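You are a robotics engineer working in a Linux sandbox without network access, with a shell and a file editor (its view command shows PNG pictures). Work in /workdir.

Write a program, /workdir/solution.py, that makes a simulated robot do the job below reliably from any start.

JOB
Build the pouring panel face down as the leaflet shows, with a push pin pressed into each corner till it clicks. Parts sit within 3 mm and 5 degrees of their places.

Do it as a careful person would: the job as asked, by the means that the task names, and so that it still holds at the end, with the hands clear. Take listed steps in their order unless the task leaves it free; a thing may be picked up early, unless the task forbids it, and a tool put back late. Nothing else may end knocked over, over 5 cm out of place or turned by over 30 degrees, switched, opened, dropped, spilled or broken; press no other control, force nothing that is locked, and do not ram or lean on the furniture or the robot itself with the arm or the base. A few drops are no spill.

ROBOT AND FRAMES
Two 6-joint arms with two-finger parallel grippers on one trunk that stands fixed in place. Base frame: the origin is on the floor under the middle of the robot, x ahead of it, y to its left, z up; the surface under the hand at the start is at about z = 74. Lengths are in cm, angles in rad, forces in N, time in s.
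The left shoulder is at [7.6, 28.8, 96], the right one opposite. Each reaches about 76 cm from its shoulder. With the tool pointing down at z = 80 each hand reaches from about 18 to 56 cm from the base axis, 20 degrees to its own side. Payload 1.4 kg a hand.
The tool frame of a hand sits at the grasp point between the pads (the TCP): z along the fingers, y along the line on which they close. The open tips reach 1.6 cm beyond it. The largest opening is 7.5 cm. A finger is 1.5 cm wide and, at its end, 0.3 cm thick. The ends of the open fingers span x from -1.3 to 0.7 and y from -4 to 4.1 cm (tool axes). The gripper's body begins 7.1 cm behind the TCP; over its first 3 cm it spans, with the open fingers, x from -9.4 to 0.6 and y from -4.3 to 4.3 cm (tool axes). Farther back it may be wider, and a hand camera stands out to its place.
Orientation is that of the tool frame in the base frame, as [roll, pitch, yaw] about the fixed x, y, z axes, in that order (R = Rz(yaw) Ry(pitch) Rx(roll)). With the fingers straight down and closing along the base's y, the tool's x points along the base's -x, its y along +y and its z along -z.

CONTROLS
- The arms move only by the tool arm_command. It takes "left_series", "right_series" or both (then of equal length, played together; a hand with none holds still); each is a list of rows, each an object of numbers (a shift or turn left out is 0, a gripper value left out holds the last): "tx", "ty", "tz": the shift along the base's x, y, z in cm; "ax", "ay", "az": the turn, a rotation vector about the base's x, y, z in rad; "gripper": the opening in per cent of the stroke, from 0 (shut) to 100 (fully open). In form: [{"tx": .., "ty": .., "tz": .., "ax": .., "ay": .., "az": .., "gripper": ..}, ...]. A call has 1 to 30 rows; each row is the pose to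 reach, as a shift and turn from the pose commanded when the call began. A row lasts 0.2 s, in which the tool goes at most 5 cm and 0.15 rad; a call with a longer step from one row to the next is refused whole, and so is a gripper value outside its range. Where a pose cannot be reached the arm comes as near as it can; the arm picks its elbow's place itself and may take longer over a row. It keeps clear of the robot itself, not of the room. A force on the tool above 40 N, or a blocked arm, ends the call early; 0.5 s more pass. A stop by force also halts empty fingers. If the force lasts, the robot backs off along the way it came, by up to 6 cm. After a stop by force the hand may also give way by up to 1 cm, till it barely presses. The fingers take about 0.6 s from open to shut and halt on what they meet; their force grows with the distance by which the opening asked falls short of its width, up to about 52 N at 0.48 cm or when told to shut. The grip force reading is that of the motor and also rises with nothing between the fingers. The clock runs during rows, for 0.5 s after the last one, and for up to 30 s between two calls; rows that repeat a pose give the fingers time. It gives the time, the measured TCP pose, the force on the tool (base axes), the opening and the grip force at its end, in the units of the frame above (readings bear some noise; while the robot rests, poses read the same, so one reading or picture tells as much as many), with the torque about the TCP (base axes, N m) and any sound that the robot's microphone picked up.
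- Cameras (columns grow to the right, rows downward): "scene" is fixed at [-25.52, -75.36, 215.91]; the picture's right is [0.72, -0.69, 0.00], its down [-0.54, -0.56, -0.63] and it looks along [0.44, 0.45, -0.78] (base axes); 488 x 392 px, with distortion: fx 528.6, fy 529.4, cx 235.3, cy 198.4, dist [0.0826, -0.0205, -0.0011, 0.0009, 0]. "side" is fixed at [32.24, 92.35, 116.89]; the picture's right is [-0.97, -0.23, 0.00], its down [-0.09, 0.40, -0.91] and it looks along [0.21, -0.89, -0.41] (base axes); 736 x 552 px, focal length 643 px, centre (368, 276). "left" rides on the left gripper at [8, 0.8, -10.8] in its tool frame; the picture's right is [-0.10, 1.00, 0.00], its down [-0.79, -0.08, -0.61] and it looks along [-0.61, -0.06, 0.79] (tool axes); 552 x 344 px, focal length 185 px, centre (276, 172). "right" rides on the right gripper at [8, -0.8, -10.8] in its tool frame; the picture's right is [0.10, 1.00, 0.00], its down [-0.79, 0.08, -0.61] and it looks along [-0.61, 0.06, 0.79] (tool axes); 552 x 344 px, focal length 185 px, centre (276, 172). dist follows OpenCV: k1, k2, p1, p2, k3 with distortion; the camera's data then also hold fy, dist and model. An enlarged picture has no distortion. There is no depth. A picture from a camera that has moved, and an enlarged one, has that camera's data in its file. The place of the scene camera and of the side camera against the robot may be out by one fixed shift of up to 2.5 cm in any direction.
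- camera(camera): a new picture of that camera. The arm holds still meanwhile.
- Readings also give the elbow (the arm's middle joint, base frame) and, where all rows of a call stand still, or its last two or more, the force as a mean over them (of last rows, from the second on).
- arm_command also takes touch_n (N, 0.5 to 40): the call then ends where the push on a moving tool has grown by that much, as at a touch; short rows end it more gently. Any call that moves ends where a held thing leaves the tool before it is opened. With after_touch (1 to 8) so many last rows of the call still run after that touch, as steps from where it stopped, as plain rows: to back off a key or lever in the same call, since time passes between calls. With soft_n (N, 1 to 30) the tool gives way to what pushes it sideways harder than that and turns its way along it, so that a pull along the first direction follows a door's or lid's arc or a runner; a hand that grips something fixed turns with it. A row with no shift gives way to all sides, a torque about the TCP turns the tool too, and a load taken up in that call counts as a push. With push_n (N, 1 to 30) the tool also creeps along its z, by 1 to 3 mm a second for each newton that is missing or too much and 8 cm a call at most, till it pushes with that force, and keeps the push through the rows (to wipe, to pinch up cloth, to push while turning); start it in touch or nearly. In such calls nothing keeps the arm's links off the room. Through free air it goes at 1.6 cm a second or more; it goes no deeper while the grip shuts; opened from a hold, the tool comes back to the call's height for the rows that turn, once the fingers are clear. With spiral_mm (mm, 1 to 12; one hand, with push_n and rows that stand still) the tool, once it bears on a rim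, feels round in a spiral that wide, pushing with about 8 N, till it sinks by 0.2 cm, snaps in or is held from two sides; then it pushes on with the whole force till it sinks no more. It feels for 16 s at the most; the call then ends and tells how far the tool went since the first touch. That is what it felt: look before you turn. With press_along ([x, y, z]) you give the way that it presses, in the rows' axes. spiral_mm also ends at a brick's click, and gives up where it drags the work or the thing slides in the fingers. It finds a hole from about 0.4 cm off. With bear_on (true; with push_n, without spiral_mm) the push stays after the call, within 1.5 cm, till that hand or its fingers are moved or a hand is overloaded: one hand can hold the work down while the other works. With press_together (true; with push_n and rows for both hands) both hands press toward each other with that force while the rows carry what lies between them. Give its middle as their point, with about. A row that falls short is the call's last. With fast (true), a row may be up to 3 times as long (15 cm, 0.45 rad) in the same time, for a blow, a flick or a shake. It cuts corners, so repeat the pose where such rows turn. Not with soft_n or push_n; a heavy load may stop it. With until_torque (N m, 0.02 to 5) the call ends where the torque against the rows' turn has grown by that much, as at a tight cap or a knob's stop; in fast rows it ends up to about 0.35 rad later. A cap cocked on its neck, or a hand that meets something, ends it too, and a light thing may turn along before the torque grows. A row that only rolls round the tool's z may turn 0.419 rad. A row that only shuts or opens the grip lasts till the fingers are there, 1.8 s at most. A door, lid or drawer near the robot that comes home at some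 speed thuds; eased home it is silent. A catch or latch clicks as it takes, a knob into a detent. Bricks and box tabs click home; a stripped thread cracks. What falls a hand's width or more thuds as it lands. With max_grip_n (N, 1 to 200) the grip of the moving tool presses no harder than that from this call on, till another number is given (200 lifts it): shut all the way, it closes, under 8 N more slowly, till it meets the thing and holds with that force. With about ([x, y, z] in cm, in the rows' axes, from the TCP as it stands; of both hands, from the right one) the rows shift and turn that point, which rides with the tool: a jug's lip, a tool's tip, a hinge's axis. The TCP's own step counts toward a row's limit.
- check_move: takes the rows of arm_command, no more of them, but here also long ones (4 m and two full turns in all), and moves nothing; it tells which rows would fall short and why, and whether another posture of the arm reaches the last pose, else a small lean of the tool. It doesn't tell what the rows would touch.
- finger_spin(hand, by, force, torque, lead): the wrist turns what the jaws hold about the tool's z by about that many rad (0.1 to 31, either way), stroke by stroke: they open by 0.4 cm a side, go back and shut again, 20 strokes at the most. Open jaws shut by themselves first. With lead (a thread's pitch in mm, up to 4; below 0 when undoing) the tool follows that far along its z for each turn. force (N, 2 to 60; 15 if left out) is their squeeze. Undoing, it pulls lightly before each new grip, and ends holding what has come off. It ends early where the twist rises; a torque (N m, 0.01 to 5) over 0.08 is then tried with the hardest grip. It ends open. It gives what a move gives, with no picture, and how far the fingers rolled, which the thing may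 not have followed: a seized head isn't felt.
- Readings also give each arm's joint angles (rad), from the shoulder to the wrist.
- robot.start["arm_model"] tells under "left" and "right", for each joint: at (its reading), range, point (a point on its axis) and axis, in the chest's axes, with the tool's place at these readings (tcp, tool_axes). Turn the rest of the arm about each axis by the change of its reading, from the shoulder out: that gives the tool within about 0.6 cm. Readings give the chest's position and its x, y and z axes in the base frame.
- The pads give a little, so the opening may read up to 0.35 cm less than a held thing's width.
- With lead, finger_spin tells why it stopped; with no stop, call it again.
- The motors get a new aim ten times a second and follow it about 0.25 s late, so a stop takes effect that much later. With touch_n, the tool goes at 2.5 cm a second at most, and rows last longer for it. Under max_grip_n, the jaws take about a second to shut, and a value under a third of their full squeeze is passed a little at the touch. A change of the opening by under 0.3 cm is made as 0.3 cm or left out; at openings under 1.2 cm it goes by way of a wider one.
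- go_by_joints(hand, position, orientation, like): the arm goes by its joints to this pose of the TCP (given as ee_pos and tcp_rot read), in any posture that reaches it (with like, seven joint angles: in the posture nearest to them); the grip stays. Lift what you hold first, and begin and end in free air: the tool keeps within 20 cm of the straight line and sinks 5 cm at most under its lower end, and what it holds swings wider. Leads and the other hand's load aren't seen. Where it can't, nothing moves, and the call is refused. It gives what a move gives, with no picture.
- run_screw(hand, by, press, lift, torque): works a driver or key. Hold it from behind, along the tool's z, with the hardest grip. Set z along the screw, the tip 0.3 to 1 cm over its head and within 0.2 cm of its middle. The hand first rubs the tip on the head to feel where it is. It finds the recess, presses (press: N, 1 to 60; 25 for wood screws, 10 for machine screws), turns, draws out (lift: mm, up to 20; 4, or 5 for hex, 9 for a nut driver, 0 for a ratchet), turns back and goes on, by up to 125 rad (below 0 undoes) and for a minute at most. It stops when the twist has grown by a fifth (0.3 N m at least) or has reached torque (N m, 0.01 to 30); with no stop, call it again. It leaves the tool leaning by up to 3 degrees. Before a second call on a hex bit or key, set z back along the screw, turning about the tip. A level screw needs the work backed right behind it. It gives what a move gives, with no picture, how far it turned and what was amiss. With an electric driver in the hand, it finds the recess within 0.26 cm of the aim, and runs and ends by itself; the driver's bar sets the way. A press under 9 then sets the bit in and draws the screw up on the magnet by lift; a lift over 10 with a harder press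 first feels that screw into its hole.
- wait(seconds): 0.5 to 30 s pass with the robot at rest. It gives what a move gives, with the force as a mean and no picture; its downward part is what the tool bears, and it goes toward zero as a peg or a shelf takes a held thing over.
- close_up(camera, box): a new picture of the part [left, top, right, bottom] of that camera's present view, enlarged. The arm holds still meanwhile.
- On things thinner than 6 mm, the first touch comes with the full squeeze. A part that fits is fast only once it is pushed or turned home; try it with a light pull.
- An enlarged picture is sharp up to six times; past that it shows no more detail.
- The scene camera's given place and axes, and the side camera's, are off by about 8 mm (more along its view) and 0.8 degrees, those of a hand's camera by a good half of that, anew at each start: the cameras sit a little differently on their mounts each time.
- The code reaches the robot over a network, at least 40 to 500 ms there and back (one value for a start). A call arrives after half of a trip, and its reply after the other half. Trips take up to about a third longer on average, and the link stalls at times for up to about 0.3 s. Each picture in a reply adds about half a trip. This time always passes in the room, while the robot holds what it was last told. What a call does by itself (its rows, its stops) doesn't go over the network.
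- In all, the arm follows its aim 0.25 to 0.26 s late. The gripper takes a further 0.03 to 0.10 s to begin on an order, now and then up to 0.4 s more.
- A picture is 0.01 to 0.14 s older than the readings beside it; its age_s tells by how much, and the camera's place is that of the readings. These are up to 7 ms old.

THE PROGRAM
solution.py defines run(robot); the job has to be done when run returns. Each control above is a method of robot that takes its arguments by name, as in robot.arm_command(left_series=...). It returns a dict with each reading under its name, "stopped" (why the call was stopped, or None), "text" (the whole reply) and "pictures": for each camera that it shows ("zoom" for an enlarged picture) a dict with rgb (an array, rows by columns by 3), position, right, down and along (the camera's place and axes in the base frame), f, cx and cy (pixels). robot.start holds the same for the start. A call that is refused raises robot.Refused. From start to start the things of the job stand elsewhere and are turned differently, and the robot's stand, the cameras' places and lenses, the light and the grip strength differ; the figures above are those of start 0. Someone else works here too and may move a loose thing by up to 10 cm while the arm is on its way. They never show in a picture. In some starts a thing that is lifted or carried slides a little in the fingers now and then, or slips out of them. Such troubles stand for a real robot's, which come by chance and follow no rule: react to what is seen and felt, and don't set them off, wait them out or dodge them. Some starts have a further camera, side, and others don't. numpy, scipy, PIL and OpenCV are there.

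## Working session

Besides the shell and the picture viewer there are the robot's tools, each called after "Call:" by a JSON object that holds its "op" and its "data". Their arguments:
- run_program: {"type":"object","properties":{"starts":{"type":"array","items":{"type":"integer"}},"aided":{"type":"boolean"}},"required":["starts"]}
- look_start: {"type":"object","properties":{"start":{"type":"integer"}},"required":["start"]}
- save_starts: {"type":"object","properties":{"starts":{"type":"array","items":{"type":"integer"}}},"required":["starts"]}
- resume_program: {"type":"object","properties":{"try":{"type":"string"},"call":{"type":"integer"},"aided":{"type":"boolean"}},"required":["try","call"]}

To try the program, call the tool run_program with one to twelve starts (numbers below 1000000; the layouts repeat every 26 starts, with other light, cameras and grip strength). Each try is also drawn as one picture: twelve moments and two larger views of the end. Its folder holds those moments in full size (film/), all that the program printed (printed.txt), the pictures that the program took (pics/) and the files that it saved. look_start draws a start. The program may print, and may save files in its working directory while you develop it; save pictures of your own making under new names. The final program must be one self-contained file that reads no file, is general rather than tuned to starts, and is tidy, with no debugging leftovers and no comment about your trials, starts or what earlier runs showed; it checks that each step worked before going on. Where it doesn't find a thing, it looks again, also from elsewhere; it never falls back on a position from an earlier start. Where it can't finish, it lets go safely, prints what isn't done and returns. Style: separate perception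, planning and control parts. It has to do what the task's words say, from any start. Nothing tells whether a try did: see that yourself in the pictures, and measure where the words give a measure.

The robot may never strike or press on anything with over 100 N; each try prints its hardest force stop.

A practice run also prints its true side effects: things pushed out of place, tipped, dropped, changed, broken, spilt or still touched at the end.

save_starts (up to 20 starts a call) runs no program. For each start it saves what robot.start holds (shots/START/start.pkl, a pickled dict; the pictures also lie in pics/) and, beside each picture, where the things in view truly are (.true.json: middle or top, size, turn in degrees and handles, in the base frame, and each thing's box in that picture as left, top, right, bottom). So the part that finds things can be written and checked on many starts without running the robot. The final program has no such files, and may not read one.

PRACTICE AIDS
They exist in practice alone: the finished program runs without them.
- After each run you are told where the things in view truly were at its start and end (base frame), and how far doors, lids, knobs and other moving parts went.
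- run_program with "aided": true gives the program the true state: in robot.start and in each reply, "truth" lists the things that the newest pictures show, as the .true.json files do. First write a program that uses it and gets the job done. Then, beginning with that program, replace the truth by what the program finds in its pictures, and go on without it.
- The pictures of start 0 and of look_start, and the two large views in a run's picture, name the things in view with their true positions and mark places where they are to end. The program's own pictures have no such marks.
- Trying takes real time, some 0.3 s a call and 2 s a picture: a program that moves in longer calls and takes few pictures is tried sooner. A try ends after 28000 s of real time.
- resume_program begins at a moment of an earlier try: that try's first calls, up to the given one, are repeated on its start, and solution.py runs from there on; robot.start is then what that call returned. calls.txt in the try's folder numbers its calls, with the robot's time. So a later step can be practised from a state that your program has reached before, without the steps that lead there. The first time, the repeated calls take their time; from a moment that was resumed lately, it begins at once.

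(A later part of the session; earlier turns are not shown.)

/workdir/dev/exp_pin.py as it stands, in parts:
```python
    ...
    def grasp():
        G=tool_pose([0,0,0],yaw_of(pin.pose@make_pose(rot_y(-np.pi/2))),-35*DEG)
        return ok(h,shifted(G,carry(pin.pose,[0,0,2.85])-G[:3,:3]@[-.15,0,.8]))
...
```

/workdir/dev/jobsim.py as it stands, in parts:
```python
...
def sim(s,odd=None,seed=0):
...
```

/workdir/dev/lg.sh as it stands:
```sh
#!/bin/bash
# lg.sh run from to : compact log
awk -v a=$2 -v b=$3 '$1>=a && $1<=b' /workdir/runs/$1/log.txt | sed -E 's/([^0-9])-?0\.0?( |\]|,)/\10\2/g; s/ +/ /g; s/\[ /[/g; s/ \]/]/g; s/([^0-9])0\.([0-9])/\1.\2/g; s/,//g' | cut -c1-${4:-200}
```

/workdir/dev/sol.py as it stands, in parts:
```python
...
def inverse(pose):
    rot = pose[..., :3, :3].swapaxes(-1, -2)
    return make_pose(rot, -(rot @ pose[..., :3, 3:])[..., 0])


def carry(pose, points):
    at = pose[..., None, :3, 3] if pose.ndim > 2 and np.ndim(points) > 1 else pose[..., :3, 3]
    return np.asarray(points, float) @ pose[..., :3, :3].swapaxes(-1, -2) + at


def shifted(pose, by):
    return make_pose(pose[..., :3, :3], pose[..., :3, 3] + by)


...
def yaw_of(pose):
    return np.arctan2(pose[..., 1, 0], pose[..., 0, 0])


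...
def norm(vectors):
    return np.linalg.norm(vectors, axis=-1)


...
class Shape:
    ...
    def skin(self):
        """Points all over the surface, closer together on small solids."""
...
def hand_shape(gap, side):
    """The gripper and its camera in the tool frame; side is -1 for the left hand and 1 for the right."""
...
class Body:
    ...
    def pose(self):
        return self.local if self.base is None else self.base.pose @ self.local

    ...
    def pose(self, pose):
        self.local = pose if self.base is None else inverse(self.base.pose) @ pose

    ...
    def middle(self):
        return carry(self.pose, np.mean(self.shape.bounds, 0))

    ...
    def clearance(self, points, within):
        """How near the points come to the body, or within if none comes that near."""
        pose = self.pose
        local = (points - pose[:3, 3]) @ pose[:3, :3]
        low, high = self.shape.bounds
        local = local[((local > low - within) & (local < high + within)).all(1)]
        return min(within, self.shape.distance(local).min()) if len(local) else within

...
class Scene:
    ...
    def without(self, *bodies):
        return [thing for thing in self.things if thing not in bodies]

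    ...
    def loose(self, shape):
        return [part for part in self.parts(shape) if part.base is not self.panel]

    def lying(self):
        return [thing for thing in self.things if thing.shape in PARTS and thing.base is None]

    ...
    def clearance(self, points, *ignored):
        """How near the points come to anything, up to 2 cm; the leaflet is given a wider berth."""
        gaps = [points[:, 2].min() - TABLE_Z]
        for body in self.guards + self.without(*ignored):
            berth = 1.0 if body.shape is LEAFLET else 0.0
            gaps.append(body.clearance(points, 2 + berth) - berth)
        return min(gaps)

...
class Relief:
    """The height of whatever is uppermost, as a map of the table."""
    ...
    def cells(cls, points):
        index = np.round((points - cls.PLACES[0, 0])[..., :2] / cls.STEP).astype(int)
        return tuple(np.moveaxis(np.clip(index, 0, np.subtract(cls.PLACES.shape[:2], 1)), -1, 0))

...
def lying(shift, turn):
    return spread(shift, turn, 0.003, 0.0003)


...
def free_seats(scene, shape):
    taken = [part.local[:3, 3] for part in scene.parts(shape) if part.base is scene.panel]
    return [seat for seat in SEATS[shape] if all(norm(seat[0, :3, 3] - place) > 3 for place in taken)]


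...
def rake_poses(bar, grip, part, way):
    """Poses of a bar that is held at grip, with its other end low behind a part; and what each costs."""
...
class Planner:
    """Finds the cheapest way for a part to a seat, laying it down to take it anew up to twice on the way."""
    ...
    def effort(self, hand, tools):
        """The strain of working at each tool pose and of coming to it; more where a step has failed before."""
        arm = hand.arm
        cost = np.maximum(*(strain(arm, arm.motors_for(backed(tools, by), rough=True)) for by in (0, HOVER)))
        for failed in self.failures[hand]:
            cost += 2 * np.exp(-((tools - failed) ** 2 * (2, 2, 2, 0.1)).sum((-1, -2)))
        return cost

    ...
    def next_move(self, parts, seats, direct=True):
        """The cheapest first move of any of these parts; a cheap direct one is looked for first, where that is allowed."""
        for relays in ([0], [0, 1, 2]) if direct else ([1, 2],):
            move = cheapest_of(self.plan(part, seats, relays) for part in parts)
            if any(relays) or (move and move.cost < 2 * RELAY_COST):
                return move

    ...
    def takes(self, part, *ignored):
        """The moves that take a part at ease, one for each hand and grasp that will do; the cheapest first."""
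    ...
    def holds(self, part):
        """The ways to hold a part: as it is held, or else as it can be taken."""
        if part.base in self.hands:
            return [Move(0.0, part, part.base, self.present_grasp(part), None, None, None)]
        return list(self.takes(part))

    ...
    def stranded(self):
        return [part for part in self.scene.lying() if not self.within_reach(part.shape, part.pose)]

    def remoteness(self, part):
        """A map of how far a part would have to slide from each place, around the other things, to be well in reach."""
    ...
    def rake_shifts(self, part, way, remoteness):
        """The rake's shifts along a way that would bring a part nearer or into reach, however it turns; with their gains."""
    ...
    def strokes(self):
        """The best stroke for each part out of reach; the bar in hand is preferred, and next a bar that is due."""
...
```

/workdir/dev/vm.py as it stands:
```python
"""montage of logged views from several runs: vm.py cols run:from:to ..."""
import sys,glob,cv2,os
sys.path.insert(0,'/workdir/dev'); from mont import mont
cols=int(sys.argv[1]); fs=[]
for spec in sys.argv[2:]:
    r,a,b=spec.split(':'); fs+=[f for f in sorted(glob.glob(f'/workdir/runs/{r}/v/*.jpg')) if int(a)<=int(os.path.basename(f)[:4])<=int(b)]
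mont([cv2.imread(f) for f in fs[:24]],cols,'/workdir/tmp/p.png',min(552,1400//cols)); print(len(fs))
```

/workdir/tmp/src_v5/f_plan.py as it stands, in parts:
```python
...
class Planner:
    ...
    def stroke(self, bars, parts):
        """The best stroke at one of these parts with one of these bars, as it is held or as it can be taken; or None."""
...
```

View /workdir/tmp/p.png

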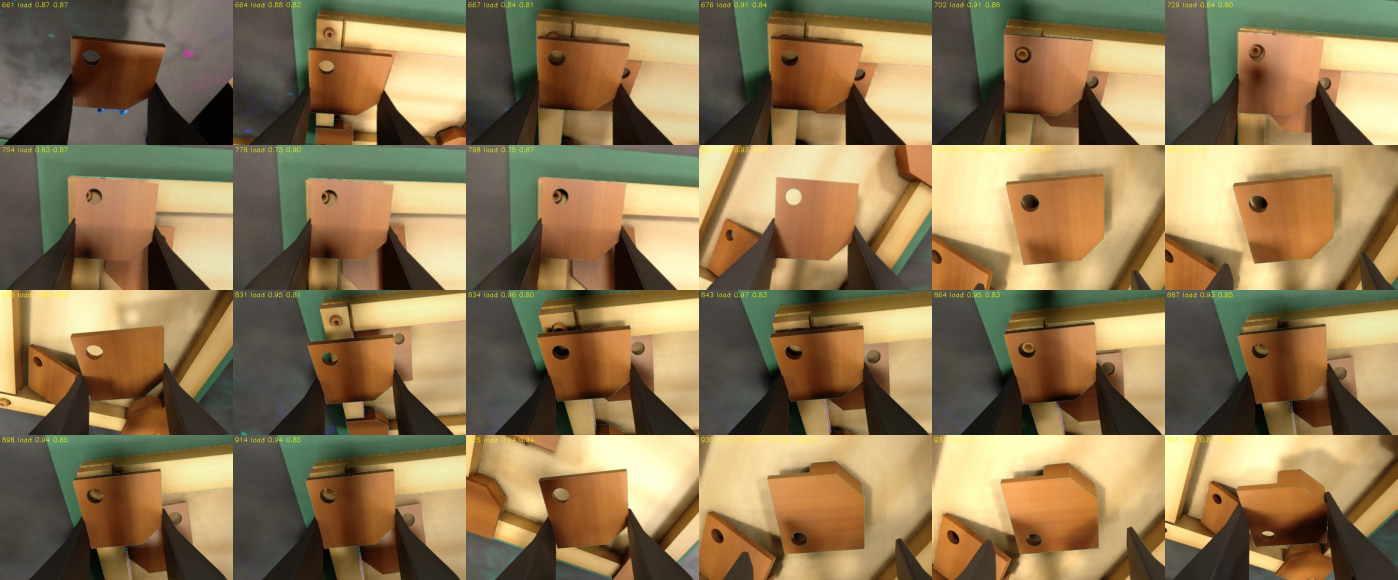

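```bash
cd /workdir; python3 dev/vm.py 6 042_start70:1007:1016 042_start70:1027:1048 042_start70:1140:1175 2>/dev/null; dev/lg.sh 042_start70 1130 1600 170 | grep -v "entry\|plunged\|down \|load\|confirm\|grip" | cut -c1-150 | head -70; ls runs/042_start70
```

```text
13
1151 seen [[.09 .08 .44]]
1153 seen [[-.05 -.03 .21]]
1158 inspect .95 all .77 off [[-.06 -.01 0]] tilt [0 -0]
1158 pick push pin left cost .1 from [47. 35. 75.] to [52. 0 77.] relay False q [.35 1.04 1.16 .6 .53 -1.19]
1174 mount push pin left cost .1 from [47. 34. 80.] to [52. 0 77.] relay False q [.36 1.01 1.21 .56 .57 -1.2]
1191 seen [[-.06 -.19 .86]]
1196 inspect .81 all .72 off [[-.02 -.05 .89]] tilt [0 -0]
1196 press
1196 left q [.59 1.08 .88 .83 1.58 .06] lean 20
1199 inspect .83 all .78 off [[0 -.06 .84]] tilt [-.02 0]
1213 push 4 [-.11 .08 .57] [.2 -.6 5.7] slant .00
1214 push 8 [-.15 .08 .37] [2.9 -2.6 9.4] slant .00
1218 push 4 [.07 -.08 .52] [3.1 -2.4 7.0] slant .00
1219 push 9 [.04 -.06 .42] [2.1 -.7 10.8] slant .00
1220 push 13 [-.03 -.01 .29] [-2.1 1.6 14.1] slant .00
1221 push 17 [-.08 .06 .12] [1.3 -.4 19.2] slant .00
1222 push 22 [-.03 .03 .02] [-4.0 2.5 21.6] slant .15
1223 push 26 [.1 -.01 -.04] [-5.6 4.4 26.2] slant .28
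1233 push 4 [-.1 -.07 .5] [-4.1 2.4 4.6] slant .00
1234 push 9 [-.16 -.04 .39] [-4.0 1.9 9.0] slant .00
1235 push 13 [-.19 .01 .29] [-2.2 1.7 13.8] slant .00
1236 ! snap | None
1236 push 17 [-.31 .09 -.2] [-.1 .8 17.9] slant .00
1241 inspect .84 all .79 off [[.01 -.05 0]] tilt [0 -0]
1241 pick push pin left cost 1.2 from [35. -15. 75.] to [51. 23. 77.] relay False q [-.15 .83 1.62 .59 .42 -1.46]
1257 mount push pin left cost .2 from [35. -15. 80.] to [51. 23. 77.] relay False q [-.15 .91 1.45 .82 .43 -1.44]
1278 seen [[-.05 -.14 .89]]
1283 inspect .75 all .77 off [[-.02 -.05 .88]] tilt [.02 .02]
1283 press
1283 left q [.17 .85 1.31 .82 1.53 -.19] lean 10
1286 inspect .84 all .81 off [[-.04 -.02 .87]] tilt [.03 .02]
1303 push 4 [-.11 .01 .59] [1.4 -.2 6.1] slant .00
1304 push 8 [-.13 .02 .46] [-3.4 .2 8.8] slant .00
1309 push 4 [-.1 .03 .51] [-.6 .7 6.7] slant .00
1310 push 9 [-.13 .06 .43] [.5 -.2 11.0] slant .00
1311 push 13 [-.16 .07 .29] [1.9 .5 15.0] slant .00
1312 ! snap | None
1312 push 17 [-.19 .06 -.23] [-.2 0 17.0] slant .00
1317 inspect .80 all .82 off [[-.03 -.02 .01]] tilt [.01 0]
1317 pick push pin right cost 4.5 from [26. -10. 75.] to [41. -6. 75.] relay True q [.68 .85 1.55 .77 1.66 -1.53]
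1334 lay push pin right cost 4.5 from [26. -10. 80.] to [41. -6. 75.] relay True q [.68 .85 1.55 .78 1.67 -1.54]
1341 pick push pin right cost 1.9 from [41. -7. 75.] to [34. 0 77.] relay False q [.49 .62 1.97 .36 .53 -1.38]
1344 TROUBLE a push pin is not where it was
1350 look 0 right [26. -3. 96.] 2 2 5 4 1
1350 pick push pin right cost 2.3 from [44. -30. 75.] to [34. 0 77.] relay False q [.46 .65 1.97 .33 .43 -1.4]
1368 mount push pin right cost 1.9 from [44. -30. 80.] to [34. 0 77.] relay False q [.47 .64 1.97 .36 .47 -1.41]
1389 seen [[.12 -.08 .47]]
1394 inspect .03 all .47 off [[.01 .01 .83]] tilt [.18 .07]
1394 inspect .55 all .59 off [[.4 -.45 -.03]] tilt [.24 -.1]
1394 TROUBLE a push pin does not sit right
1394 pick push pin right cost 3.4 from [35. -1. 78.] to [33. 23. 77.] relay False q [1.18 .85 1.61 -.26 1.96 .22]
1396 pick push pin left cost 1.9 from [35. -1. 78.] to [34. 0 77.] relay False q [.52 .71 1.78 .63 .5 -1.54]
1413 mount push pin left cost 1.9 from [35. -1. 83.] to [34. 0 77.] relay False q [.52 .69 1.82 .57 .5 -1.54]
1420 TROUBLE the panel is not where it was
1424 mount push pin left cost 1.9 from [36. 15. 97.] to [33. 23. 77.] relay False q [.76 .42 2.31 .6 2.61 1.72]
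1443 seen [[.42 .15 1.24]]
1456 seen [[0 .04 .82]]
1461 inspect .66 all .81 off [[.03 .04 .84]] tilt [-.02 -.02]
1461 press
1461 left q [.28 .27 2.25 .45 1.55 -.07] lean 10
1464 inspect .85 all .74 off [[.06 .04 .85]] tilt [-.02 -.02]
1477 push 4 [-.02 .1 .6] [-2.3 1.4 9.0] slant .00
1478 push 8 [-.02 .1 .53] [-1.6 1.2 12.6] slant .00
1482 push 4 [-.01 .08 .55] [-3.0 .6 8.9] slant .00
1483 push 9 [-.03 .09 .5] [-1.5 1.1 13.1] slant .00
1484 push 13 [-.04 .09 .42] [-1.8 .9 16.1] slant .00
1485 ! snap | None
1485 push 17 [-.05 .09 .01] [-.5 0 18.4] slant .00
1490 inspect .84 all .74 off [[.05 .05 .06]] tilt [.02 -.01]
1490 pick push pin right cost 5.1 from [56. -32. 75.] to [34. -8. 75.] relay True q [.75 .6 1.96 .62 1.31 -1.71]
calls.txt
film
film.png
log.txt
pics
printed.txt
replies.pkl
solution.py
st
start.pkl
v
```

View /workdir/tmp/p.png

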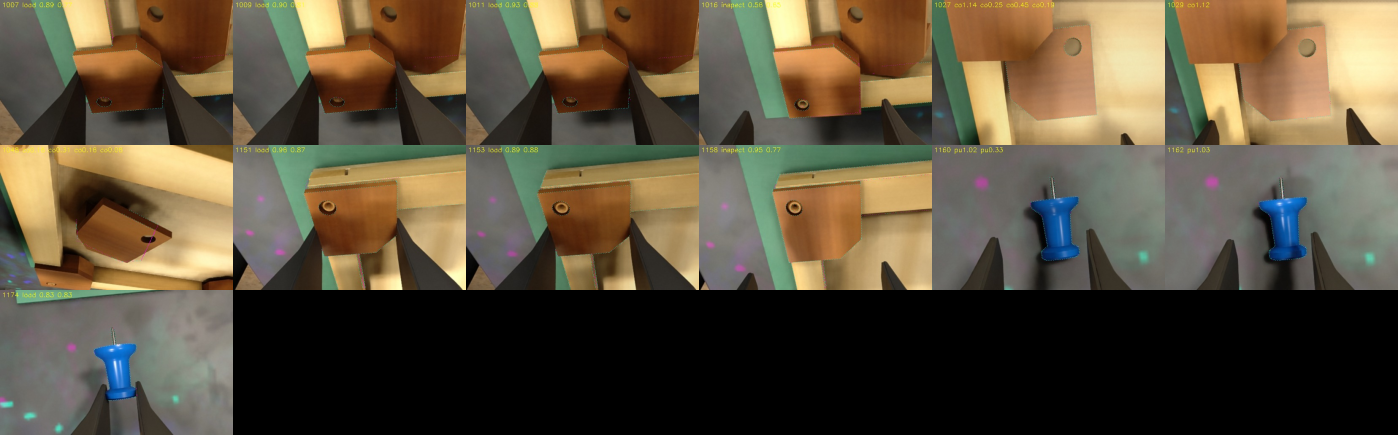

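```bash
cd /workdir; cat src/d_find.py
```

```text
CELL = 0.3
TABLE_GREY = 90     # the brightness to which pictures of the table are brought
LIKELY = 0.62
EDGE_STEP = 0.5     # the change in the root of brightness, from cell to cell, that is half sure to be an edge

Lead = collections.namedtuple('Lead', 'promise shape place yaw')


def level_pose(shape, x, y, level, yaw):
    """A thing lying at rest."""
    return lying_pin(x, y, level, yaw) if shape is PIN else flat_pose(x, y, level, yaw)


# The other ways in which a part can come to lie.
ODD_RESTS = {shape: [rested(shape, rot_x(roll * DEG)) for roll in (90, -90, 180)] for shape in BARS}
ODD_RESTS[BLOCK] = [rested(BLOCK, turn(angle * DEG))
                    for turn, angle in ((rot_y, -29.7), (rot_x, 29.7), (rot_y, 90), (rot_x, -90), (rot_x, 180))]


def whiteness(rgb):
    return soft(rgb.min(-1), 1.3 * TABLE_GREY, 1.6 * TABLE_GREY) * soft(np.ptp(rgb, axis=-1) / (rgb.max(-1) + 1), 0.3, 0.2)


def look_alikes(shape, things):
    """The things against which a shape does not stand out."""
    return [thing for thing in things if thing.shape is LEAFLET
            or (thing.shape is not MAT_SHAPE and (thing.shape is PIN) == (shape is PIN))]


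def colour_map(view, shape, hiding, unknown):
    """How well each pixel suits a shape, or unknown where the hand or these things are; a block shows on pale wood."""
    rgb = view.image * view.gain
    suits = colour_kinds(rgb, view.gain)[..., BLUE if shape is PIN else WOOD]
    pale = [thing for thing in hiding if shape is BLOCK and thing.shape in (PANEL, *BARS)]
    if shape is LEAFLET:
        suits = np.maximum(suits, whiteness(rgb))
    elif pale:
        redness = (rgb[..., 0] - rgb[..., 1]) / np.maximum(rgb[..., 0] - rgb[..., 2], 10)
        suits = np.where(view.cover(pale, 1), suits * soft(redness, 0.42, 0.56), suits)
    hidden = view.cover(view.camera.bodies() + [thing for thing in hiding if thing not in pale], 1)
    return np.float32(np.where(hidden, unknown, suits))


@functools.lru_cache(maxsize=None)
def stencils(shape):
    """For a range of turns: the shape's footprint less a band around it; of the leaflet, only the front foot."""
    turns = {PIN: range(0, 180, 45), BLOCK: range(0, 90, 10), LEAFLET: range(-36, 37, 3)}.get(shape, range(-90, 90, 4))
    corners = carry(level_pose(shape, 0, 0, 0, 0), np.vstack([c for c in shape.corners if np.ptp(c[:, 0]) > 0.3]))
    back = 2.4 if shape is LEAFLET else np.inf
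    corners[:, 0] = np.minimum(corners[:, 0], back)
    found = []
    for yaw in np.array(turns) * DEG:
        outline = (corners @ rot_z(yaw).T)[:, 1::-1] / CELL
        half = np.ceil(np.abs(outline).max(0) + 2.2 / CELL).astype(int)
        inside = np.zeros(2 * half[::-1] + 1, np.uint8)
        cv2.fillConvexPoly(inside, cv2.convexHull(np.int32((outline + half) * 8)), 1, shift=3)
        away = cv2.distanceTransform(1 - inside, cv2.DIST_L2, 3) * CELL
        x, y = (np.indices(inside.shape) - half[::-1, None, None]) * CELL
        core = cv2.erode(inside, np.ones((3, 3)))
        band = (away > 0.6) & (away < 1.9) & (x * np.cos(yaw) + y * np.sin(yaw) < back)
        found.append((yaw, np.float32(core / core.sum() - band / band.sum())))
    return found


class Chart:
    """A picture redrawn as a map, as if all that it shows lay at one level."""

    def __init__(self, view, level):
        self.view = view
        xs, ys = np.arange(12, 92, CELL), np.arange(-65, 80, CELL)
        self.places = np.stack(np.meshgrid(xs, ys, [level], indexing='ij'), -1)[:, :, 0]
        self.pixels, depth = view.project(self.places)
        steep = angle_between(view.camera.pose[:3, 3] - self.places, UP) < 66 * DEG
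        self.shown = view.inside(self.pixels, 2) & (depth > 2) & steep
        self.rgb = view.colours(self.pixels)

    def redrawn(self, picture, unknown=0):
        return np.where(self.shown, cv2.remap(picture, np.float32(self.pixels), None, cv2.INTER_LINEAR), unknown)

    def table_colour(self):
        """The table is the commonest of the dull colours below the camera."""
        hand = self.redrawn(self.view.cover(self.view.camera.bodies(), 1), 1)
        rgb = self.rgb[(hand == 0) & (self.places[..., 0] > 25)]
        vivid = np.ptp(rgb, axis=1) / (rgb.sum(1) + 20)
        return np.median(rgb[vivid < np.quantile(vivid, 0.4)], axis=0)

    def leads(self, shape, scores, least):
        """The peaks in a map of scores for each of the shape's stencils, best first."""
        best, turns = np.max(scores, 0), np.argmax(scores, 0)
        peaks = np.argwhere((best > least) & (best == cv2.dilate(best, np.ones((15, 15)))))
        found = [Lead(best[k, n], shape, self.places[k, n], stencils(shape)[turns[k, n]][0]) for k, n in peaks]
        return sorted(found, key=lambda lead: -lead.promise)

    def by_colour(self, shape, hiding, least=0.52):
        """Where the map has a patch of the shape's colour and size."""
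        suits = self.redrawn(colour_map(self.view, shape, hiding, 0.35), 0.35)
        return self.leads(shape, [cv2.filter2D(suits, -1, stencil) for _, stencil in stencils(shape)], least)

    def by_edges(self, bar, things):
        """Where edges that none of the things accounts for run like the sides of a bar, on wood."""
        known = self.view.cover(self.view.camera.bodies())
        columns, rows = Matches(self.view, things, things, 0, 2).pixels.round().astype(int).T
        known[rows, columns] = 1
        fresh = self.redrawn(cv2.dilate(known, np.ones((5, 5))), 1) == 0
        along_x, along_y = np.gradient(np.sqrt(self.rgb), axis=(0, 1))
        slope = along_x + 1j * along_y
        heading = -fresh.astype(int) * (slope ** 2).sum(-1) / ((np.abs(slope) ** 2).sum(-1) + EDGE_STEP ** 2)
        on_wood = self.redrawn(self.view.cover(look_alikes(bar, things), 12)) > 0
        scores = []
        for yaw, stencil in stencils(bar):
            rim = cv2.dilate(np.float32(stencil > 0), np.ones((3, 3))) - (stencil > 0)
            runs = np.float32(np.maximum((heading * np.exp(-2j * yaw)).real, 0))
            scores.append(cv2.filter2D(runs, -1, rim / rim.sum()) * on_wood)
        return self.leads(bar, scores, 0.3)


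def overlay(view, bodies, things, slack):
    """Shifts each body on its level to where its outline best covers its colour; tells how well each does."""
    small = view.shrunk(3)
    suits = colour_map(small, bodies[0].shape, look_alikes(bodies[0].shape, things), 0.5)
    scores = []
    for body in bodies:
        pixel, depth = small.project(body.middle)
        scale = small.focal / max(depth, 8)
        inside = small.cover([body])
        band = cv2.dilate(inside, np.ones((2 * int(0.3 * scale) + 3,) * 2)) - inside
        pad = int(slack * scale) + 1
        stencil = np.float32(inside / max(inside.sum(), 1) - band / max(band.sum(), 1))
        score = cv2.matchTemplate(np.pad(suits, pad, constant_values=0.5), stencil, cv2.TM_CCORR)
        _, best, _, shift = cv2.minMaxLoc(score)
        body.pose = shifted(body.pose, small.on_level(pixel + shift - pad, body.middle[2]) - body.middle)
        scores.append(best)
    return np.array(scores)


def likeness(fit, body):
    """How well a fitted body explains the pictures, scaled to the contrast of its edges; holes count for a third."""
    share, count = fit.support(body)
    holes = fit.holes & (fit.owner == fit.fitted.index(body))
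    share = share if holes.sum() < 6 else (2 * share + fit.agree[holes].mean()) / 3
    return share * soft(count, 10, 30) * {PIN: 1.2, BLOCK: 1.2, RACK: 0.82}.get(body.shape, 1)


def guesses_at(lead, eye, things, rests):
    """Groups of near guesses at the thing behind a lead, one group for each way that it may lie and face."""
    shape, sight = lead.shape, eye + np.outer(np.linspace(0.8, 1.01, 40), lead.place - eye)
    floor = level_of(things, sight)
    k = np.argmax(sight[:, 2] < floor + 1.25)
    if shape is PIN:
        turns = np.arange(0, 360, 15).reshape(4, 6)
    else:
        turns = np.add.outer((0, 90, 180, 270), (-6, 0, 6)) if shape is BLOCK else [(-2, 0, 2)]
    return [[Body(shape, level_pose(shape, *sight[k, :2], floor[k], lead.yaw + turn * DEG) @ rest) for turn in group]
            for rest in rests for group in turns]


def uneven(body, things):
    """Whether there is a step in what lies under a body or right beside it."""
    away = carry(body.pose, body.shape.skin[::3]) - body.middle
    return np.ptp(level_of(things, body.middle + away + 0.4 * unit(away))) > 0.2


def let_down(body, things, eye):
    """Moves a body along its line of sight, and tilts it, till it rests on what lies under it."""
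    for _ in range(2):
        middle = body.middle
        away = carry(body.pose, body.shape.skin[::2]) - middle
        above = middle[2] + away[:, 2] - level_of(things, middle + away - 0.3 * unit(away))
        rows = np.c_[np.ones(len(away)), away[:, 1], -away[:, 0]]
        lift, *tilt = linprog((1, 0, 0), -rows, above, bounds=[(None, None), (-0.2, 0.2), (-0.2, 0.2)]).x
        moved = middle + lift * (middle - eye) / (middle - eye)[2]
        body.pose = make_pose(rot_of((*tilt, 0)), moved) @ shifted(body.pose, -middle)


def best_match(view, things, groups, slack, fresh=False):
    """Of groups of guesses at a thing that lies at rest, the likest one, fitted, and its likeness."""
    best, scores = [], []
    for group in groups:
        body = group[0]
        if len(group) > 1:
            overlay(view, group, things, slack)
            body = group[overlay(view, group, things, 0.6).argmax()]
        doubt = spread(0.25, 0.15, 0.12, 0.1) if body.shape is PIN else spread(0.5, 0.05, 0.12, 0.006)
        if body.shape is not PIN and uneven(body, things):
            doubt = spread(0.5, 0.05, 0.3, 0.04)
            if fresh:
                let_down(body, things, view.camera.pose[:3, 3])
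        fit = align([view], things + [body], {body: doubt}, 0.5 if body.shape in (PIN, BLOCK) else 1.8)
        best.append(body)
        scores.append(likeness(fit, body))
    DEBUG('match', view, [best[np.argmax(scores)]], things, [(b.shape.name, s) for b, s in zip(best, scores)])
    body = best[np.argmax(scores)]
    if body.shape is PIN:
        body.pose = rolled(body.pose, np.cross(UP, body.pose[:3, 2]))
    return body, max(scores)


def unhidden(view, body, things):
    """The share of a body that is in the picture with nothing before it."""
    points, eye = carry(body.pose, body.shape.skin[::4]), view.camera.pose[:3, 3]
    pixels, depth = view.project(points)
    others = view.camera.bodies() + [thing for thing in things if thing is not body]
    return np.mean(view.inside(pixels) & (depth > 2) & (cast_all(others, eye, points - eye)[0] > 0.93))


def examine(hand, scene, leads, coloured):
    """The likest thing behind some rival leads, from a close picture, and its likeness.

    Once the work has begun, a part may have fallen and lie in any way. The close picture's colours line the guesses
    up only if the leads came by colour.
    """
    eye, lying = hand.camera().pose[:3, 3], scene.without(hand.load)

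    def guesses(odd):
        groups = [group for lead in leads
                  for group in guesses_at(lead, eye, lying, ODD_RESTS.get(lead.shape, []) if odd else [np.eye(4)])]
        return groups if coloured else [group[1:2] for group in groups]

    usual, odd = guesses(False), guesses(True) * scene.surveyed()
    view = hand.look(np.vstack([group[0].corners() for group in usual + odd]), margin=1.5)
    slack = 1.5 if leads[0].shape in (PIN, BLOCK) else 4.0
    body, score = best_match(view, lying, usual, slack, fresh=True)
    if odd:
        other, rival = best_match(view, lying, odd, slack, fresh=True)
        body, score = (other, rival - 0.05) if rival - 0.05 > score else (body, score)
    apart = (all(thing.clearance(body.middle[None], 1.0) > 0.3 for thing in lying)
             and scene.room(carry(body.pose, body.shape.skin)) > -0.6)
    return body, score if apart and unhidden(view, body, scene.things) > 0.9 else min(score, LIKELY)


def scan(hand, scene):
    """Adds the things that the hand now sees to the scene; gives places that want another look."""
    chart, unsure = Chart(hand.look(), TABLE_Z + 1.2), []

    def follow_up(leads, coloured):
        leads = sorted(leads, key=lambda lead: -lead.promise)
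        while leads:
            promise, shape, place, yaw = leads[0]
            first = Body(shape, level_pose(shape, *place[:2], level_of(scene.without(hand.load), place[None])[0], yaw))
            rivals = [lead for lead in leads if (lead.shape is PIN) == (shape is PIN)
                      and first.clearance(np.array([[*lead.place[:2], first.middle[2]]]), 1.0) < 1.0]
            leads = [lead for lead in leads if not any(lead is rival for rival in rivals)]
            if unhidden(chart.view, first, scene.things) < 0.8:
                unsure.extend([place] * int(promise > 0.62))
                continue
            body, score = examine(hand, scene, list({lead.shape: lead for lead in reversed(rivals)}.values()), coloured)
            if score > (LIKELY if scene.missing(body.shape) else 0.85):
                scene.things.append(body)
            elif promise > 0.7 or score > 0.5:
                unsure.append(place)

    follow_up([lead for shape in (*PARTS, RACK) for lead in chart.by_colour(shape, look_alikes(shape, scene.things))], True)
    for bar in BARS * scene.surveyed():
        if scene.missing(bar):
            DEBUG('log', f'  edges {[(round(float(l.promise), 2), l.place[:2].round().tolist(), round(l.yaw / DEG)) for l in chart.by_edges(bar, scene.things)[:4]]}')
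            follow_up(chart.by_edges(bar, scene.things)[:2], False)
    return unsure


def find_leaflet(view, scene):
    """Finds the leaflet's front foot, then slides the leaflet along it till its sides fit."""
    for lead in Chart(view, TABLE_Z).by_colour(LEAFLET, [scene.panel], 0.6)[:4]:
        guesses = [Body(LEAFLET, flat_pose(*lead.place, lead.yaw) @ flat_pose(0, along, 0)) for along in range(-14, 15, 2)]
        fits = [align([view], scene.things + [body], {body: lying(1.0, 0.03)}, 1.5).support() for body in guesses]
        (share, _), leaflet = max(zip(fits, guesses), key=lambda pair: pair[0][0] * pair[0][1])
        board = view.cover([leaflet]) > view.cover(view.camera.bodies())
        DEBUG('match', view, [leaflet], scene.things, [('le', share), ('w', whiteness(view.image * view.gain)[board].mean())])
        if share > 0.6 and whiteness(view.image * view.gain)[board].mean() > 0.22:
            return leaflet
    return None
```

```bash
cd /workdir; cat dev/jobsim.py | head -120
```

```text
"""the job's logic on the true layouts, with ideal skills; routes are checked"""
from plansim import *
OUT=[]
class W:
    def __init__(s,job): s.job,s.scene=job,job.scene
    def go(s,h,tool,gap=None):
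        q=h.arm.motors_for(backed(tool,HOVER))
        if route(s.scene,h,q,gap) is None: raise Trouble('no clear way')
        s.put(h,tool)
    def put(s,h,tool): h.q=h.arm.motors_for(tool); h.pose=tool
    def up(s,h): s.put(h,(raised if h.load else backed)(h.pose,HOVER))
    def pick(s,m):
        h=m.hand; s.go(h,m.take,m.grasp.opening); m.part.pose=m.take@inverse(m.grasp.pose); h.hold(m.part,m.grasp); h.gap=m.grasp.width; s.up(h)
        OUT.append(f'{h.name[0]}{m.part.shape.name[0].upper()}{"e" if m.grasp.exact else ""}')
    def free(s,m):
        h=m.hand; s.go(h,m.put@inverse(m.part.local)); m.part.ride_on(None); h.load=None; h.gap=m.grasp.opening; s.up(h)
    def lay_down(s,m):
        s.free(m); OUT[-1]+=f'y{m.put[0,3]:.0f},{m.put[1,3]:.0f}'
        if m.grasp.tilt is not None:
            z=m.grasp.tilt[2,:3]; r=max([np.eye(4)]+ODD_RESTS[m.part.shape],key=lambda r:r[2,:3]@z); m.part.pose=m.put@inverse(m.grasp.tilt)@r; OUT[-1]+='T'
    def mount(s,m):
        s.free(m); m.part.ride_on(s.scene.panel); m.part.local=raised(m.seat,0.85*(m.part.shape is PIN)); OUT[-1]+=f'm{m.cost:.1f}'
    def press(s,pin,h,tool): s.go(h,tool,4.0); s.up(h); pin.local=raised(pin.local,-0.85)
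    def draw_panel(s,m): s.go(m.hand,m.take,m.grasp.opening); s.scene.panel.pose=m.put; s.up(m.hand); OUT.append('PULL')
    def rake(s,st):
        h=st.move.hand; tool=st.start@inverse(st.move.part.local); s.go(h,raised(tool,1)); s.put(h,shifted(tool,st.shift)); s.up(h)
        p0=st.part.middle; d=st.shift-RUN_UP*unit(st.shift); P0=st.part.pose; g=s.job.rng
        for _ in range(20):
            st.part.pose=swung(shifted(P0,d*g.uniform(.85,1.05)+np.cross(UP,d)*g.normal(0,.15)),p0+d,g.normal(0,.1 if st.part.shape in BARS else .7))
            if s.scene.room(carry(st.part.pose,st.part.shape.skin),st.part,h.load)>0: break
        else: st.part.pose=shifted(P0,d)
        OUT[-1]+=f'(F{st.part.shape.name[0]}{p0[0]:.0f},{p0[1]:.0f}>{st.part.middle[0]:.0f},{st.part.middle[1]:.0f};{st.cost:.0f})'
def sim(s,odd=None,seed=0):
    OUT.clear(); job=Job.__new__(Job); sc=job.scene=scene_of(s,np.random.default_rng(s+100*seed)); H=[Hand(F,n) for n in('right','left')]
    ox,lx={17:(1.3,1.2),19:(2,3),20:(1.5,1.2),22:(-.2,-.2),14:(1.1,.2),12:(.5,1.2),13:(-1.2,-.1),0:(-.5,-1.5),2:(-.2,-2.5)}.get(s,(1,0)); H[1].arm.errors[6]=lx; job.rng=np.random.default_rng(seed)
    for b in sc.things: b.pose=shifted(b.pose,(ox+.3,0,0))
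    for h in H: h.q=h.arm.solve(tool_pose((24,-52*h.arm.side,100),-0.9*h.arm.side)); h.pose=h.arm.tool(h.q)
    if odd: odd(sc)
    job.robot=type('R',(),dict(hands=H,out=[H[0]])); job.planner=Planner(sc,H); job.worker=W(job); job.strokes=job.gatherings=job.draws=0
    job.find_missing=lambda *a:None; job.robot.recover=lambda:None; job.refused=OSError; sc.forget=lambda p:None; sol.print=lambda *a:None; T=[time.process_time()]; gaps=[]
    def dbg(tag,*a):
        if tag=='step': gaps.append(time.process_time()-T[-1]); T.append(time.process_time())
        if tag=='log' and a[0].startswith('TROUBLE'):
            OUT.append('!'+a[0][8:])
            if sum(o[0]=='!' for o in OUT)>2: raise KeyboardInterrupt
    sol.DEBUG=dbg
    try: job.build()
    except KeyboardInterrupt: pass
    print(s,' '.join(OUT),f'| t{sum(gaps):.0f} max{max(gaps):.0f}',flush=True)
if __name__=='__main__':
    for s in sys.argv[1:]: sim(int(s)%26,seed=int(s)//26)
```

```bash
cd /workdir; export OMP_NUM_THREADS=1 OPENBLAS_NUM_THREADS=1; cat > tmp/t20.py <<'E'
import sys; sys.path.insert(0,'/workdir/dev')
from jobsim import *
import jobsim
keep={}
def odd(sc): keep['sc']=sc
old=Job.build
def build(s):
    keep['job']=s
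    print([(t.shape.name,t.middle.round(1).tolist(),round(yaw_of(t.pose)/DEG)) for t in s.scene.things])
    print('stranded',[(p.shape.name,p.middle.round(1)) for p in s.planner.stranded()])
    for p in s.scene.loose(BLOCK): print(p.middle.round(1),[(m.hand.name,round(m.cost,2),m.grasp.final) for m in s.planner.takes(p)], s.planner.next_move([p],free_seats(s.scene,BLOCK)) is not None)
    old(s)
Job.build=build
sim(20,odd)
job=keep['job']; sc=job.scene
print([(t.shape.name,t.middle.round(1).tolist()) for t in sc.lying()])
E
python3 tmp/t20.py
```

```text
[('panel', [53.8, 7.0, 75.8], 0), ('mat', [53.8, 7.0, 74.2], 0), ('leaflet', [81.5, 3.8, 87.2], -1), ('rack', [68.3, -24.0, 74.8], 90), ('long bar', [49.4, 28.4, 75.0], -9), ('short bar', [49.1, -13.9, 75.0], 1), ('long bar', [60.2, 36.6, 75.0], 175), ('short bar', [52.4, -19.4, 75.0], 5), ('corner block', [55.7, 51.7, 75.0], -142), ('corner block', [46.3, 47.5, 75.0], -155), ('corner block', [40.8, -26.5, 75.0], -92), ('corner block', [78.6, -25.3, 75.0], -91), ('push pin', [57.9, -28.6, 75.2], -68), ('push pin', [69.0, 13.4, 75.2], 5), ('push pin', [60.4, -42.1, 75.2], -131), ('push pin', [44.3, -37.2, 75.2], 30)]
stranded [('corner block', array([ 78.6, -25.3,  75. ]))]
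[55.7 51.7 75. ] [('left', np.float64(0.02), True), ('left', np.float64(0.08), True), ('left', np.float64(0.18), True), ('left', np.float64(0.21), True), ('left', np.float64(0.24), True), ('left', np.float64(0.3), True), ('left', np.float64(0.32), True), ('left', np.float64(0.34), True), ('left', np.float64(0.55), False), ('left', np.float64(0.64), False), ('left', np.float64(0.7), False), ('left', np.float64(0.74), True), ('left', np.float64(0.77), True), ('left', np.float64(1.39), False)] True
[46.3 47.5 75. ] [('left', np.float64(0.0), True), ('left', np.float64(0.0), True), ('left', np.float64(0.0), True), ('left', np.float64(0.02), True), ('left', np.float64(0.02), True), ('left', np.float64(0.02), True), ('left', np.float64(0.02), True), ('left', np.float64(0.02), True), ('left', np.float64(0.04), True), ('left', np.float64(0.08), True), ('left', np.float64(0.08), True), ('left', np.float64(0.08), True), ('left', np.float64(0.08), True), ('left', np.float64(0.08), True), ('left', np.float64(0.18), True), ('left', np.float64(0.18), True), ('left', np.float64(0.18), True), ('left', np.float64(0.18), True), ('left', np.float64(0.24), True), ('left', np.float64(0.25), False), ('left', np.float64(0.27), False), ('left', np.float64(0.27), False), ('left', np.float64(0.32), True), ('left', np.float64(0.33), False), ('left', np.float64(0.33), False), ('left', np.float64(0.43), False), ('left', np.float64(0.45), True), ('left', np.float64(0.48), False), ('left', np.float64(0.7), True), ('left', np.float64(0.9), False)] True
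[ 40.8 -26.5  75. ] [('right', np.float64(0.0), True), ('right', np.float64(0.0), True), ('right', np.float64(0.0), True), ('right', np.float64(0.02), True), ('right', np.float64(0.02), True), ('right', np.float64(0.02), True), ('right', np.float64(0.02), True), ('right', np.float64(0.02), True), ('right', np.float64(0.02), True), ('right', np.float64(0.08), True), ('right', np.float64(0.08), True), ('right', np.float64(0.08), True), ('right', np.float64(0.08), True), ('right', np.float64(0.13), True), ('right', np.float64(0.16), True), ('right', np.float64(0.18), True), ('right', np.float64(0.18), True), ('right', np.float64(0.18), True), ('right', np.float64(0.25), False), ('right', np.float64(0.25), False), ('right', np.float64(0.27), False), ('right', np.float64(0.27), False), ('right', np.float64(0.27), False), ('right', np.float64(0.27), True), ('right', np.float64(0.3), False), ('right', np.float64(0.33), False), ('right', np.float64(0.33), False), ('right', np.float64(0.33), False), ('right', np.float64(0.38), True), ('right', np.float64(0.43), False), ('right', np.float64(0.57), False), ('right', np.float64(0.58), True), ('left', np.float64(0.71), False), ('right', np.float64(0.8), False), ('right', np.float64(0.86), False), ('right', np.float64(0.97), True), ('right', np.float64(1.26), False), ('right', np.float64(1.32), True), ('left', np.float64(1.82), True), ('right', np.float64(1.91), False)] True
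[ 78.6 -25.3  75. ] [] False
20 lLm1.9 PULL lLm0.3 rSm1.0 lPy49,26 lSm1.1 lCm0.3 lCm0.3 rCm1.8 !there is no way for a corner block !there is no way for a corner block !there is no way for a corner block | t30 max4
[('corner block', [78.6, -25.3, 75.0]), ('push pin', [57.9, -28.6, 75.2]), ('push pin', [49.4, 26.6, 75.2]), ('push pin', [60.4, -42.1, 75.2]), ('push pin', [44.3, -37.2, 75.2])]
```

```bash
cd /workdir; export OMP_NUM_THREADS=1 OPENBLAS_NUM_THREADS=1; cat > tmp/t20.py <<'E'
import sys; sys.path.insert(0,'/workdir/dev')
from jobsim import *
import jobsim
def build(s):
    pl,sc=s.planner,s.scene
    p=pl.stranded()[0]; t=time.time(); rem=pl.remoteness(p); print(time.time()-t, rem[Relief.cells(p.middle)])
    im=np.uint8(np.clip(rem*5,0,255)); cv2.imwrite('tmp/p.png',cv2.resize(cv2.applyColorMap(im,cv2.COLORMAP_JET)[::-1,::-1],None,fx=3,fy=3))
    for a in range(0,360,12):
        way=rot_z(a*DEG)[:,0]; way=rot_z(np.array([a])*DEG)[:,0][0]
        sh=pl.rake_shifts(p,way,rem)
        if sh:
            best=[]
            for bar in sc.loose(LONG_BAR)[:1]+sc.loose(SHORT_BAR)[:1]:
              for m in pl.holds(bar):
                if abs(m.grasp.pose[0,3])<4 or m.hand.name!='right': continue
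                poses,costs=rake_poses(bar,m.grasp.pose,p,way); e=pl.effort(m.hand,poses@m.grasp.pose); best.append((round((costs+2*e).min(),1),bar.shape.name[0]))
            print(way.round(2),[(round(g,1),round(norm(x),1)) for g,x in sh],sorted(best)[:3])
Job.build=build
try: sim(20)
except ValueError: pass
E
python3 tmp/t20.py
```

```text
0.2869577407836914 21.69968943799849
[ 0.5  -0.87  0.  ] [(np.float64(1.3), np.float64(4.4)), (np.float64(1.6), np.float64(6.4)), (np.float64(2.0), np.float64(9.4))] [(np.float64(-1.9), 's'), (np.float64(-1.9), 's'), (np.float64(-1.9), 's')]
[ 0.31 -0.95  0.  ] [(np.float64(1.5), np.float64(4.4)), (np.float64(2.7), np.float64(6.4)), (np.float64(3.2), np.float64(9.4)), (np.float64(2.9), np.float64(12.4))] [(np.float64(-1.9), 's'), (np.float64(-1.9), 's'), (np.float64(-1.9), 's')]
[ 0.1  -0.99  0.  ] [(np.float64(2.3), np.float64(4.4)), (np.float64(3.5), np.float64(6.4)), (np.float64(4.7), np.float64(9.4)), (np.float64(5.5), np.float64(12.4))] [(np.float64(-1.9), 's'), (np.float64(-1.9), 's'), (np.float64(-1.9), 's')]
[-0.1  -0.99  0.  ] [(np.float64(2.5), np.float64(4.4)), (np.float64(4.2), np.float64(6.4)), (np.float64(6.4), np.float64(9.4)), (np.float64(7.5), np.float64(12.4))] [(np.float64(-1.9), 's'), (np.float64(-1.9), 's'), (np.float64(-1.9), 's')]
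[-0.31 -0.95  0.  ] [(np.float64(2.7), np.float64(4.4)), (np.float64(4.4), np.float64(6.4)), (np.float64(7.1), np.float64(9.4)), (np.float64(9.5), np.float64(12.4))] [(np.float64(-1.9), 's'), (np.float64(-1.7), 's'), (np.float64(-1.4), 's')]
[-0.5  -0.87  0.  ] [(np.float64(2.8), np.float64(4.4)), (np.float64(4.5), np.float64(6.4)), (np.float64(11.1), np.float64(9.4))] [(np.float64(-1.4), 's'), (np.float64(-1.3), 's'), (np.float64(-1.1), 's')]
[-0.67 -0.74  0.  ] [(np.float64(2.6), np.float64(4.4)), (np.float64(4.3), np.float64(6.4))] [(np.float64(-0.9), 's'), (np.float64(-0.9), 's'), (np.float64(-0.9), 's')]
[-0.81 -0.59  0.  ] [(np.float64(2.3), np.float64(4.4)), (np.float64(8.2), np.float64(6.4))] [(np.float64(-0.4), 's'), (np.float64(-0.3), 's'), (np.float64(-0.3), 's')]
[-0.91 -0.41  0.  ] [(np.float64(1.5), np.float64(4.4))] [(np.float64(inf), 's'), (np.float64(inf), 's'), (np.float64(inf), 's')]
[-0.98 -0.21  0.  ] [(np.float64(1.2), np.float64(4.4))] [(np.float64(inf), 's'), (np.float64(inf), 's'), (np.float64(inf), 's')]
```

```bash
cd /workdir; export OMP_NUM_THREADS=1 OPENBLAS_NUM_THREADS=1; cat > tmp/t20.py <<'E'
import sys; sys.path.insert(0,'/workdir/dev')
from jobsim import *
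import jobsim
def build(s):
    pl,sc=s.planner,s.scene
    old=Planner.stroke_is_clear; L=[]
    def clear(self,stroke):
        bar, grasp, arm = stroke.move.part, stroke.move.grasp, stroke.move.hand.arm
        A=carry(inverse(grasp.pose), bar.shape.skin); B=hand_shape(round(grasp.width, 1), arm.side).skin[::2]
        along = shifted(stroke.start @ grasp.pose, np.linspace(stroke.shift, 0 * stroke.shift, 7))
        r=old(self,stroke)
        if len(L)%150==0:
            w=[(round(min(t.clearance(carry(tool,P),2) for tool in along),2),t.shape.name,n) for t in sc.without(bar,stroke.part) for n,P in(('bar',A),('hand',B))]
            print(len(L),r,round(stroke.cost,1),bar.shape.name,stroke.shift.round(1),stroke.start[:3,0].round(2),stroke.start[:3,2].round(2),sorted(w)[:2],round(min(carry(t,B)[:,2].min() for t in along)-74,2))
        L.append(r); return r
    Planner.stroke_is_clear=clear
    print(len(pl.strokes()),len(L))
Job.build=build
try: sim(20)
except ValueError: pass
E
python3 tmp/t20.py
```

```text
0 False -11.3 short bar [-4.7 -8.1  0. ] [ 0.87 -0.5   0.  ] [-0.17 -0.3   0.94] [(np.float64(-1.8), 'leaflet', 'bar'), (np.float64(-0.79), 'rack', 'hand')] 0.65
150 False -8.5 short bar [ -3.8 -11.8   0. ] [ 0.95 -0.31  0.  ] [-0.15 -0.48  0.87] [(np.float64(-0.84), 'leaflet', 'bar'), (np.float64(-0.77), 'rack', 'bar')] 0.58
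300 False -6.7 short bar [-5.2 -3.8  0. ] [ 0.59 -0.81  0.  ] [-0.62 -0.45  0.64] [(np.float64(-3.17), 'leaflet', 'bar'), (np.float64(-2.21), 'leaflet', 'hand')] 0.45
450 False -5.6 short bar [  1.3 -12.3   0. ] [ 0.99  0.1  -0.1 ] [0.06 0.35 0.93] [(np.float64(0.06), 'rack', 'bar'), (np.float64(0.62), 'rack', 'hand')] 2.12
600 False -4.1 short bar [-2.  -6.1  0. ] [ 0.95 -0.31  0.  ] [-0.2  -0.61  0.77] [(np.float64(-0.82), 'leaflet', 'bar'), (np.float64(-0.8), 'rack', 'bar')] 0.52
750 False -3.6 short bar [-3.2 -5.5  0. ] [ 0.86 -0.5  -0.1 ] [-0.39 -0.78  0.5 ] [(np.float64(-1.92), 'leaflet', 'bar'), (np.float64(0.03), 'rack', 'bar')] 1.88
900 False -3.0 short bar [-4.3 -4.8  0. ] [ 0.74 -0.67  0.  ] [-0.43 -0.48  0.77] [(np.float64(-2.66), 'leaflet', 'bar'), (np.float64(-0.8), 'rack', 'bar')] 0.52
1050 False -2.6 short bar [-4.3 -4.8  0. ] [ 0.74 -0.67 -0.1 ] [-0.46 -0.61  0.64] [(np.float64(-3.11), 'leaflet', 'bar'), (np.float64(-0.04), 'rack', 'bar')] 1.76
1200 False -2.1 short bar [-0.5 -4.4  0. ] [ 0.99 -0.1  -0.1 ] [ 0.01 -0.65  0.76] [(np.float64(-0.13), 'rack', 'bar'), (np.float64(0.23), 'rack', 'hand')] 1.83
1350 False -1.8 short bar [-2.9 -3.3  0. ] [ 0.74 -0.67  0.  ] [-0.58 -0.64  0.5 ] [(np.float64(-2.76), 'leaflet', 'bar'), (np.float64(-0.78), 'rack', 'hand')] 0.38
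1500 False -1.4 short bar [-2.2 -3.8  0. ] [ 0.87 -0.5   0.  ] [-0.38 -0.66  0.64] [(np.float64(-2.09), 'leaflet', 'bar'), (np.float64(-0.76), 'rack', 'hand')] 0.45
1650 False -0.8 short bar [ 2.2 -3.8  0. ] [0.87 0.5  0.  ] [-0.38  0.66  0.64] [(np.float64(-0.77), 'rack', 'bar'), (np.float64(-0.3), 'leaflet', 'bar')] 0.45
0 1781
```

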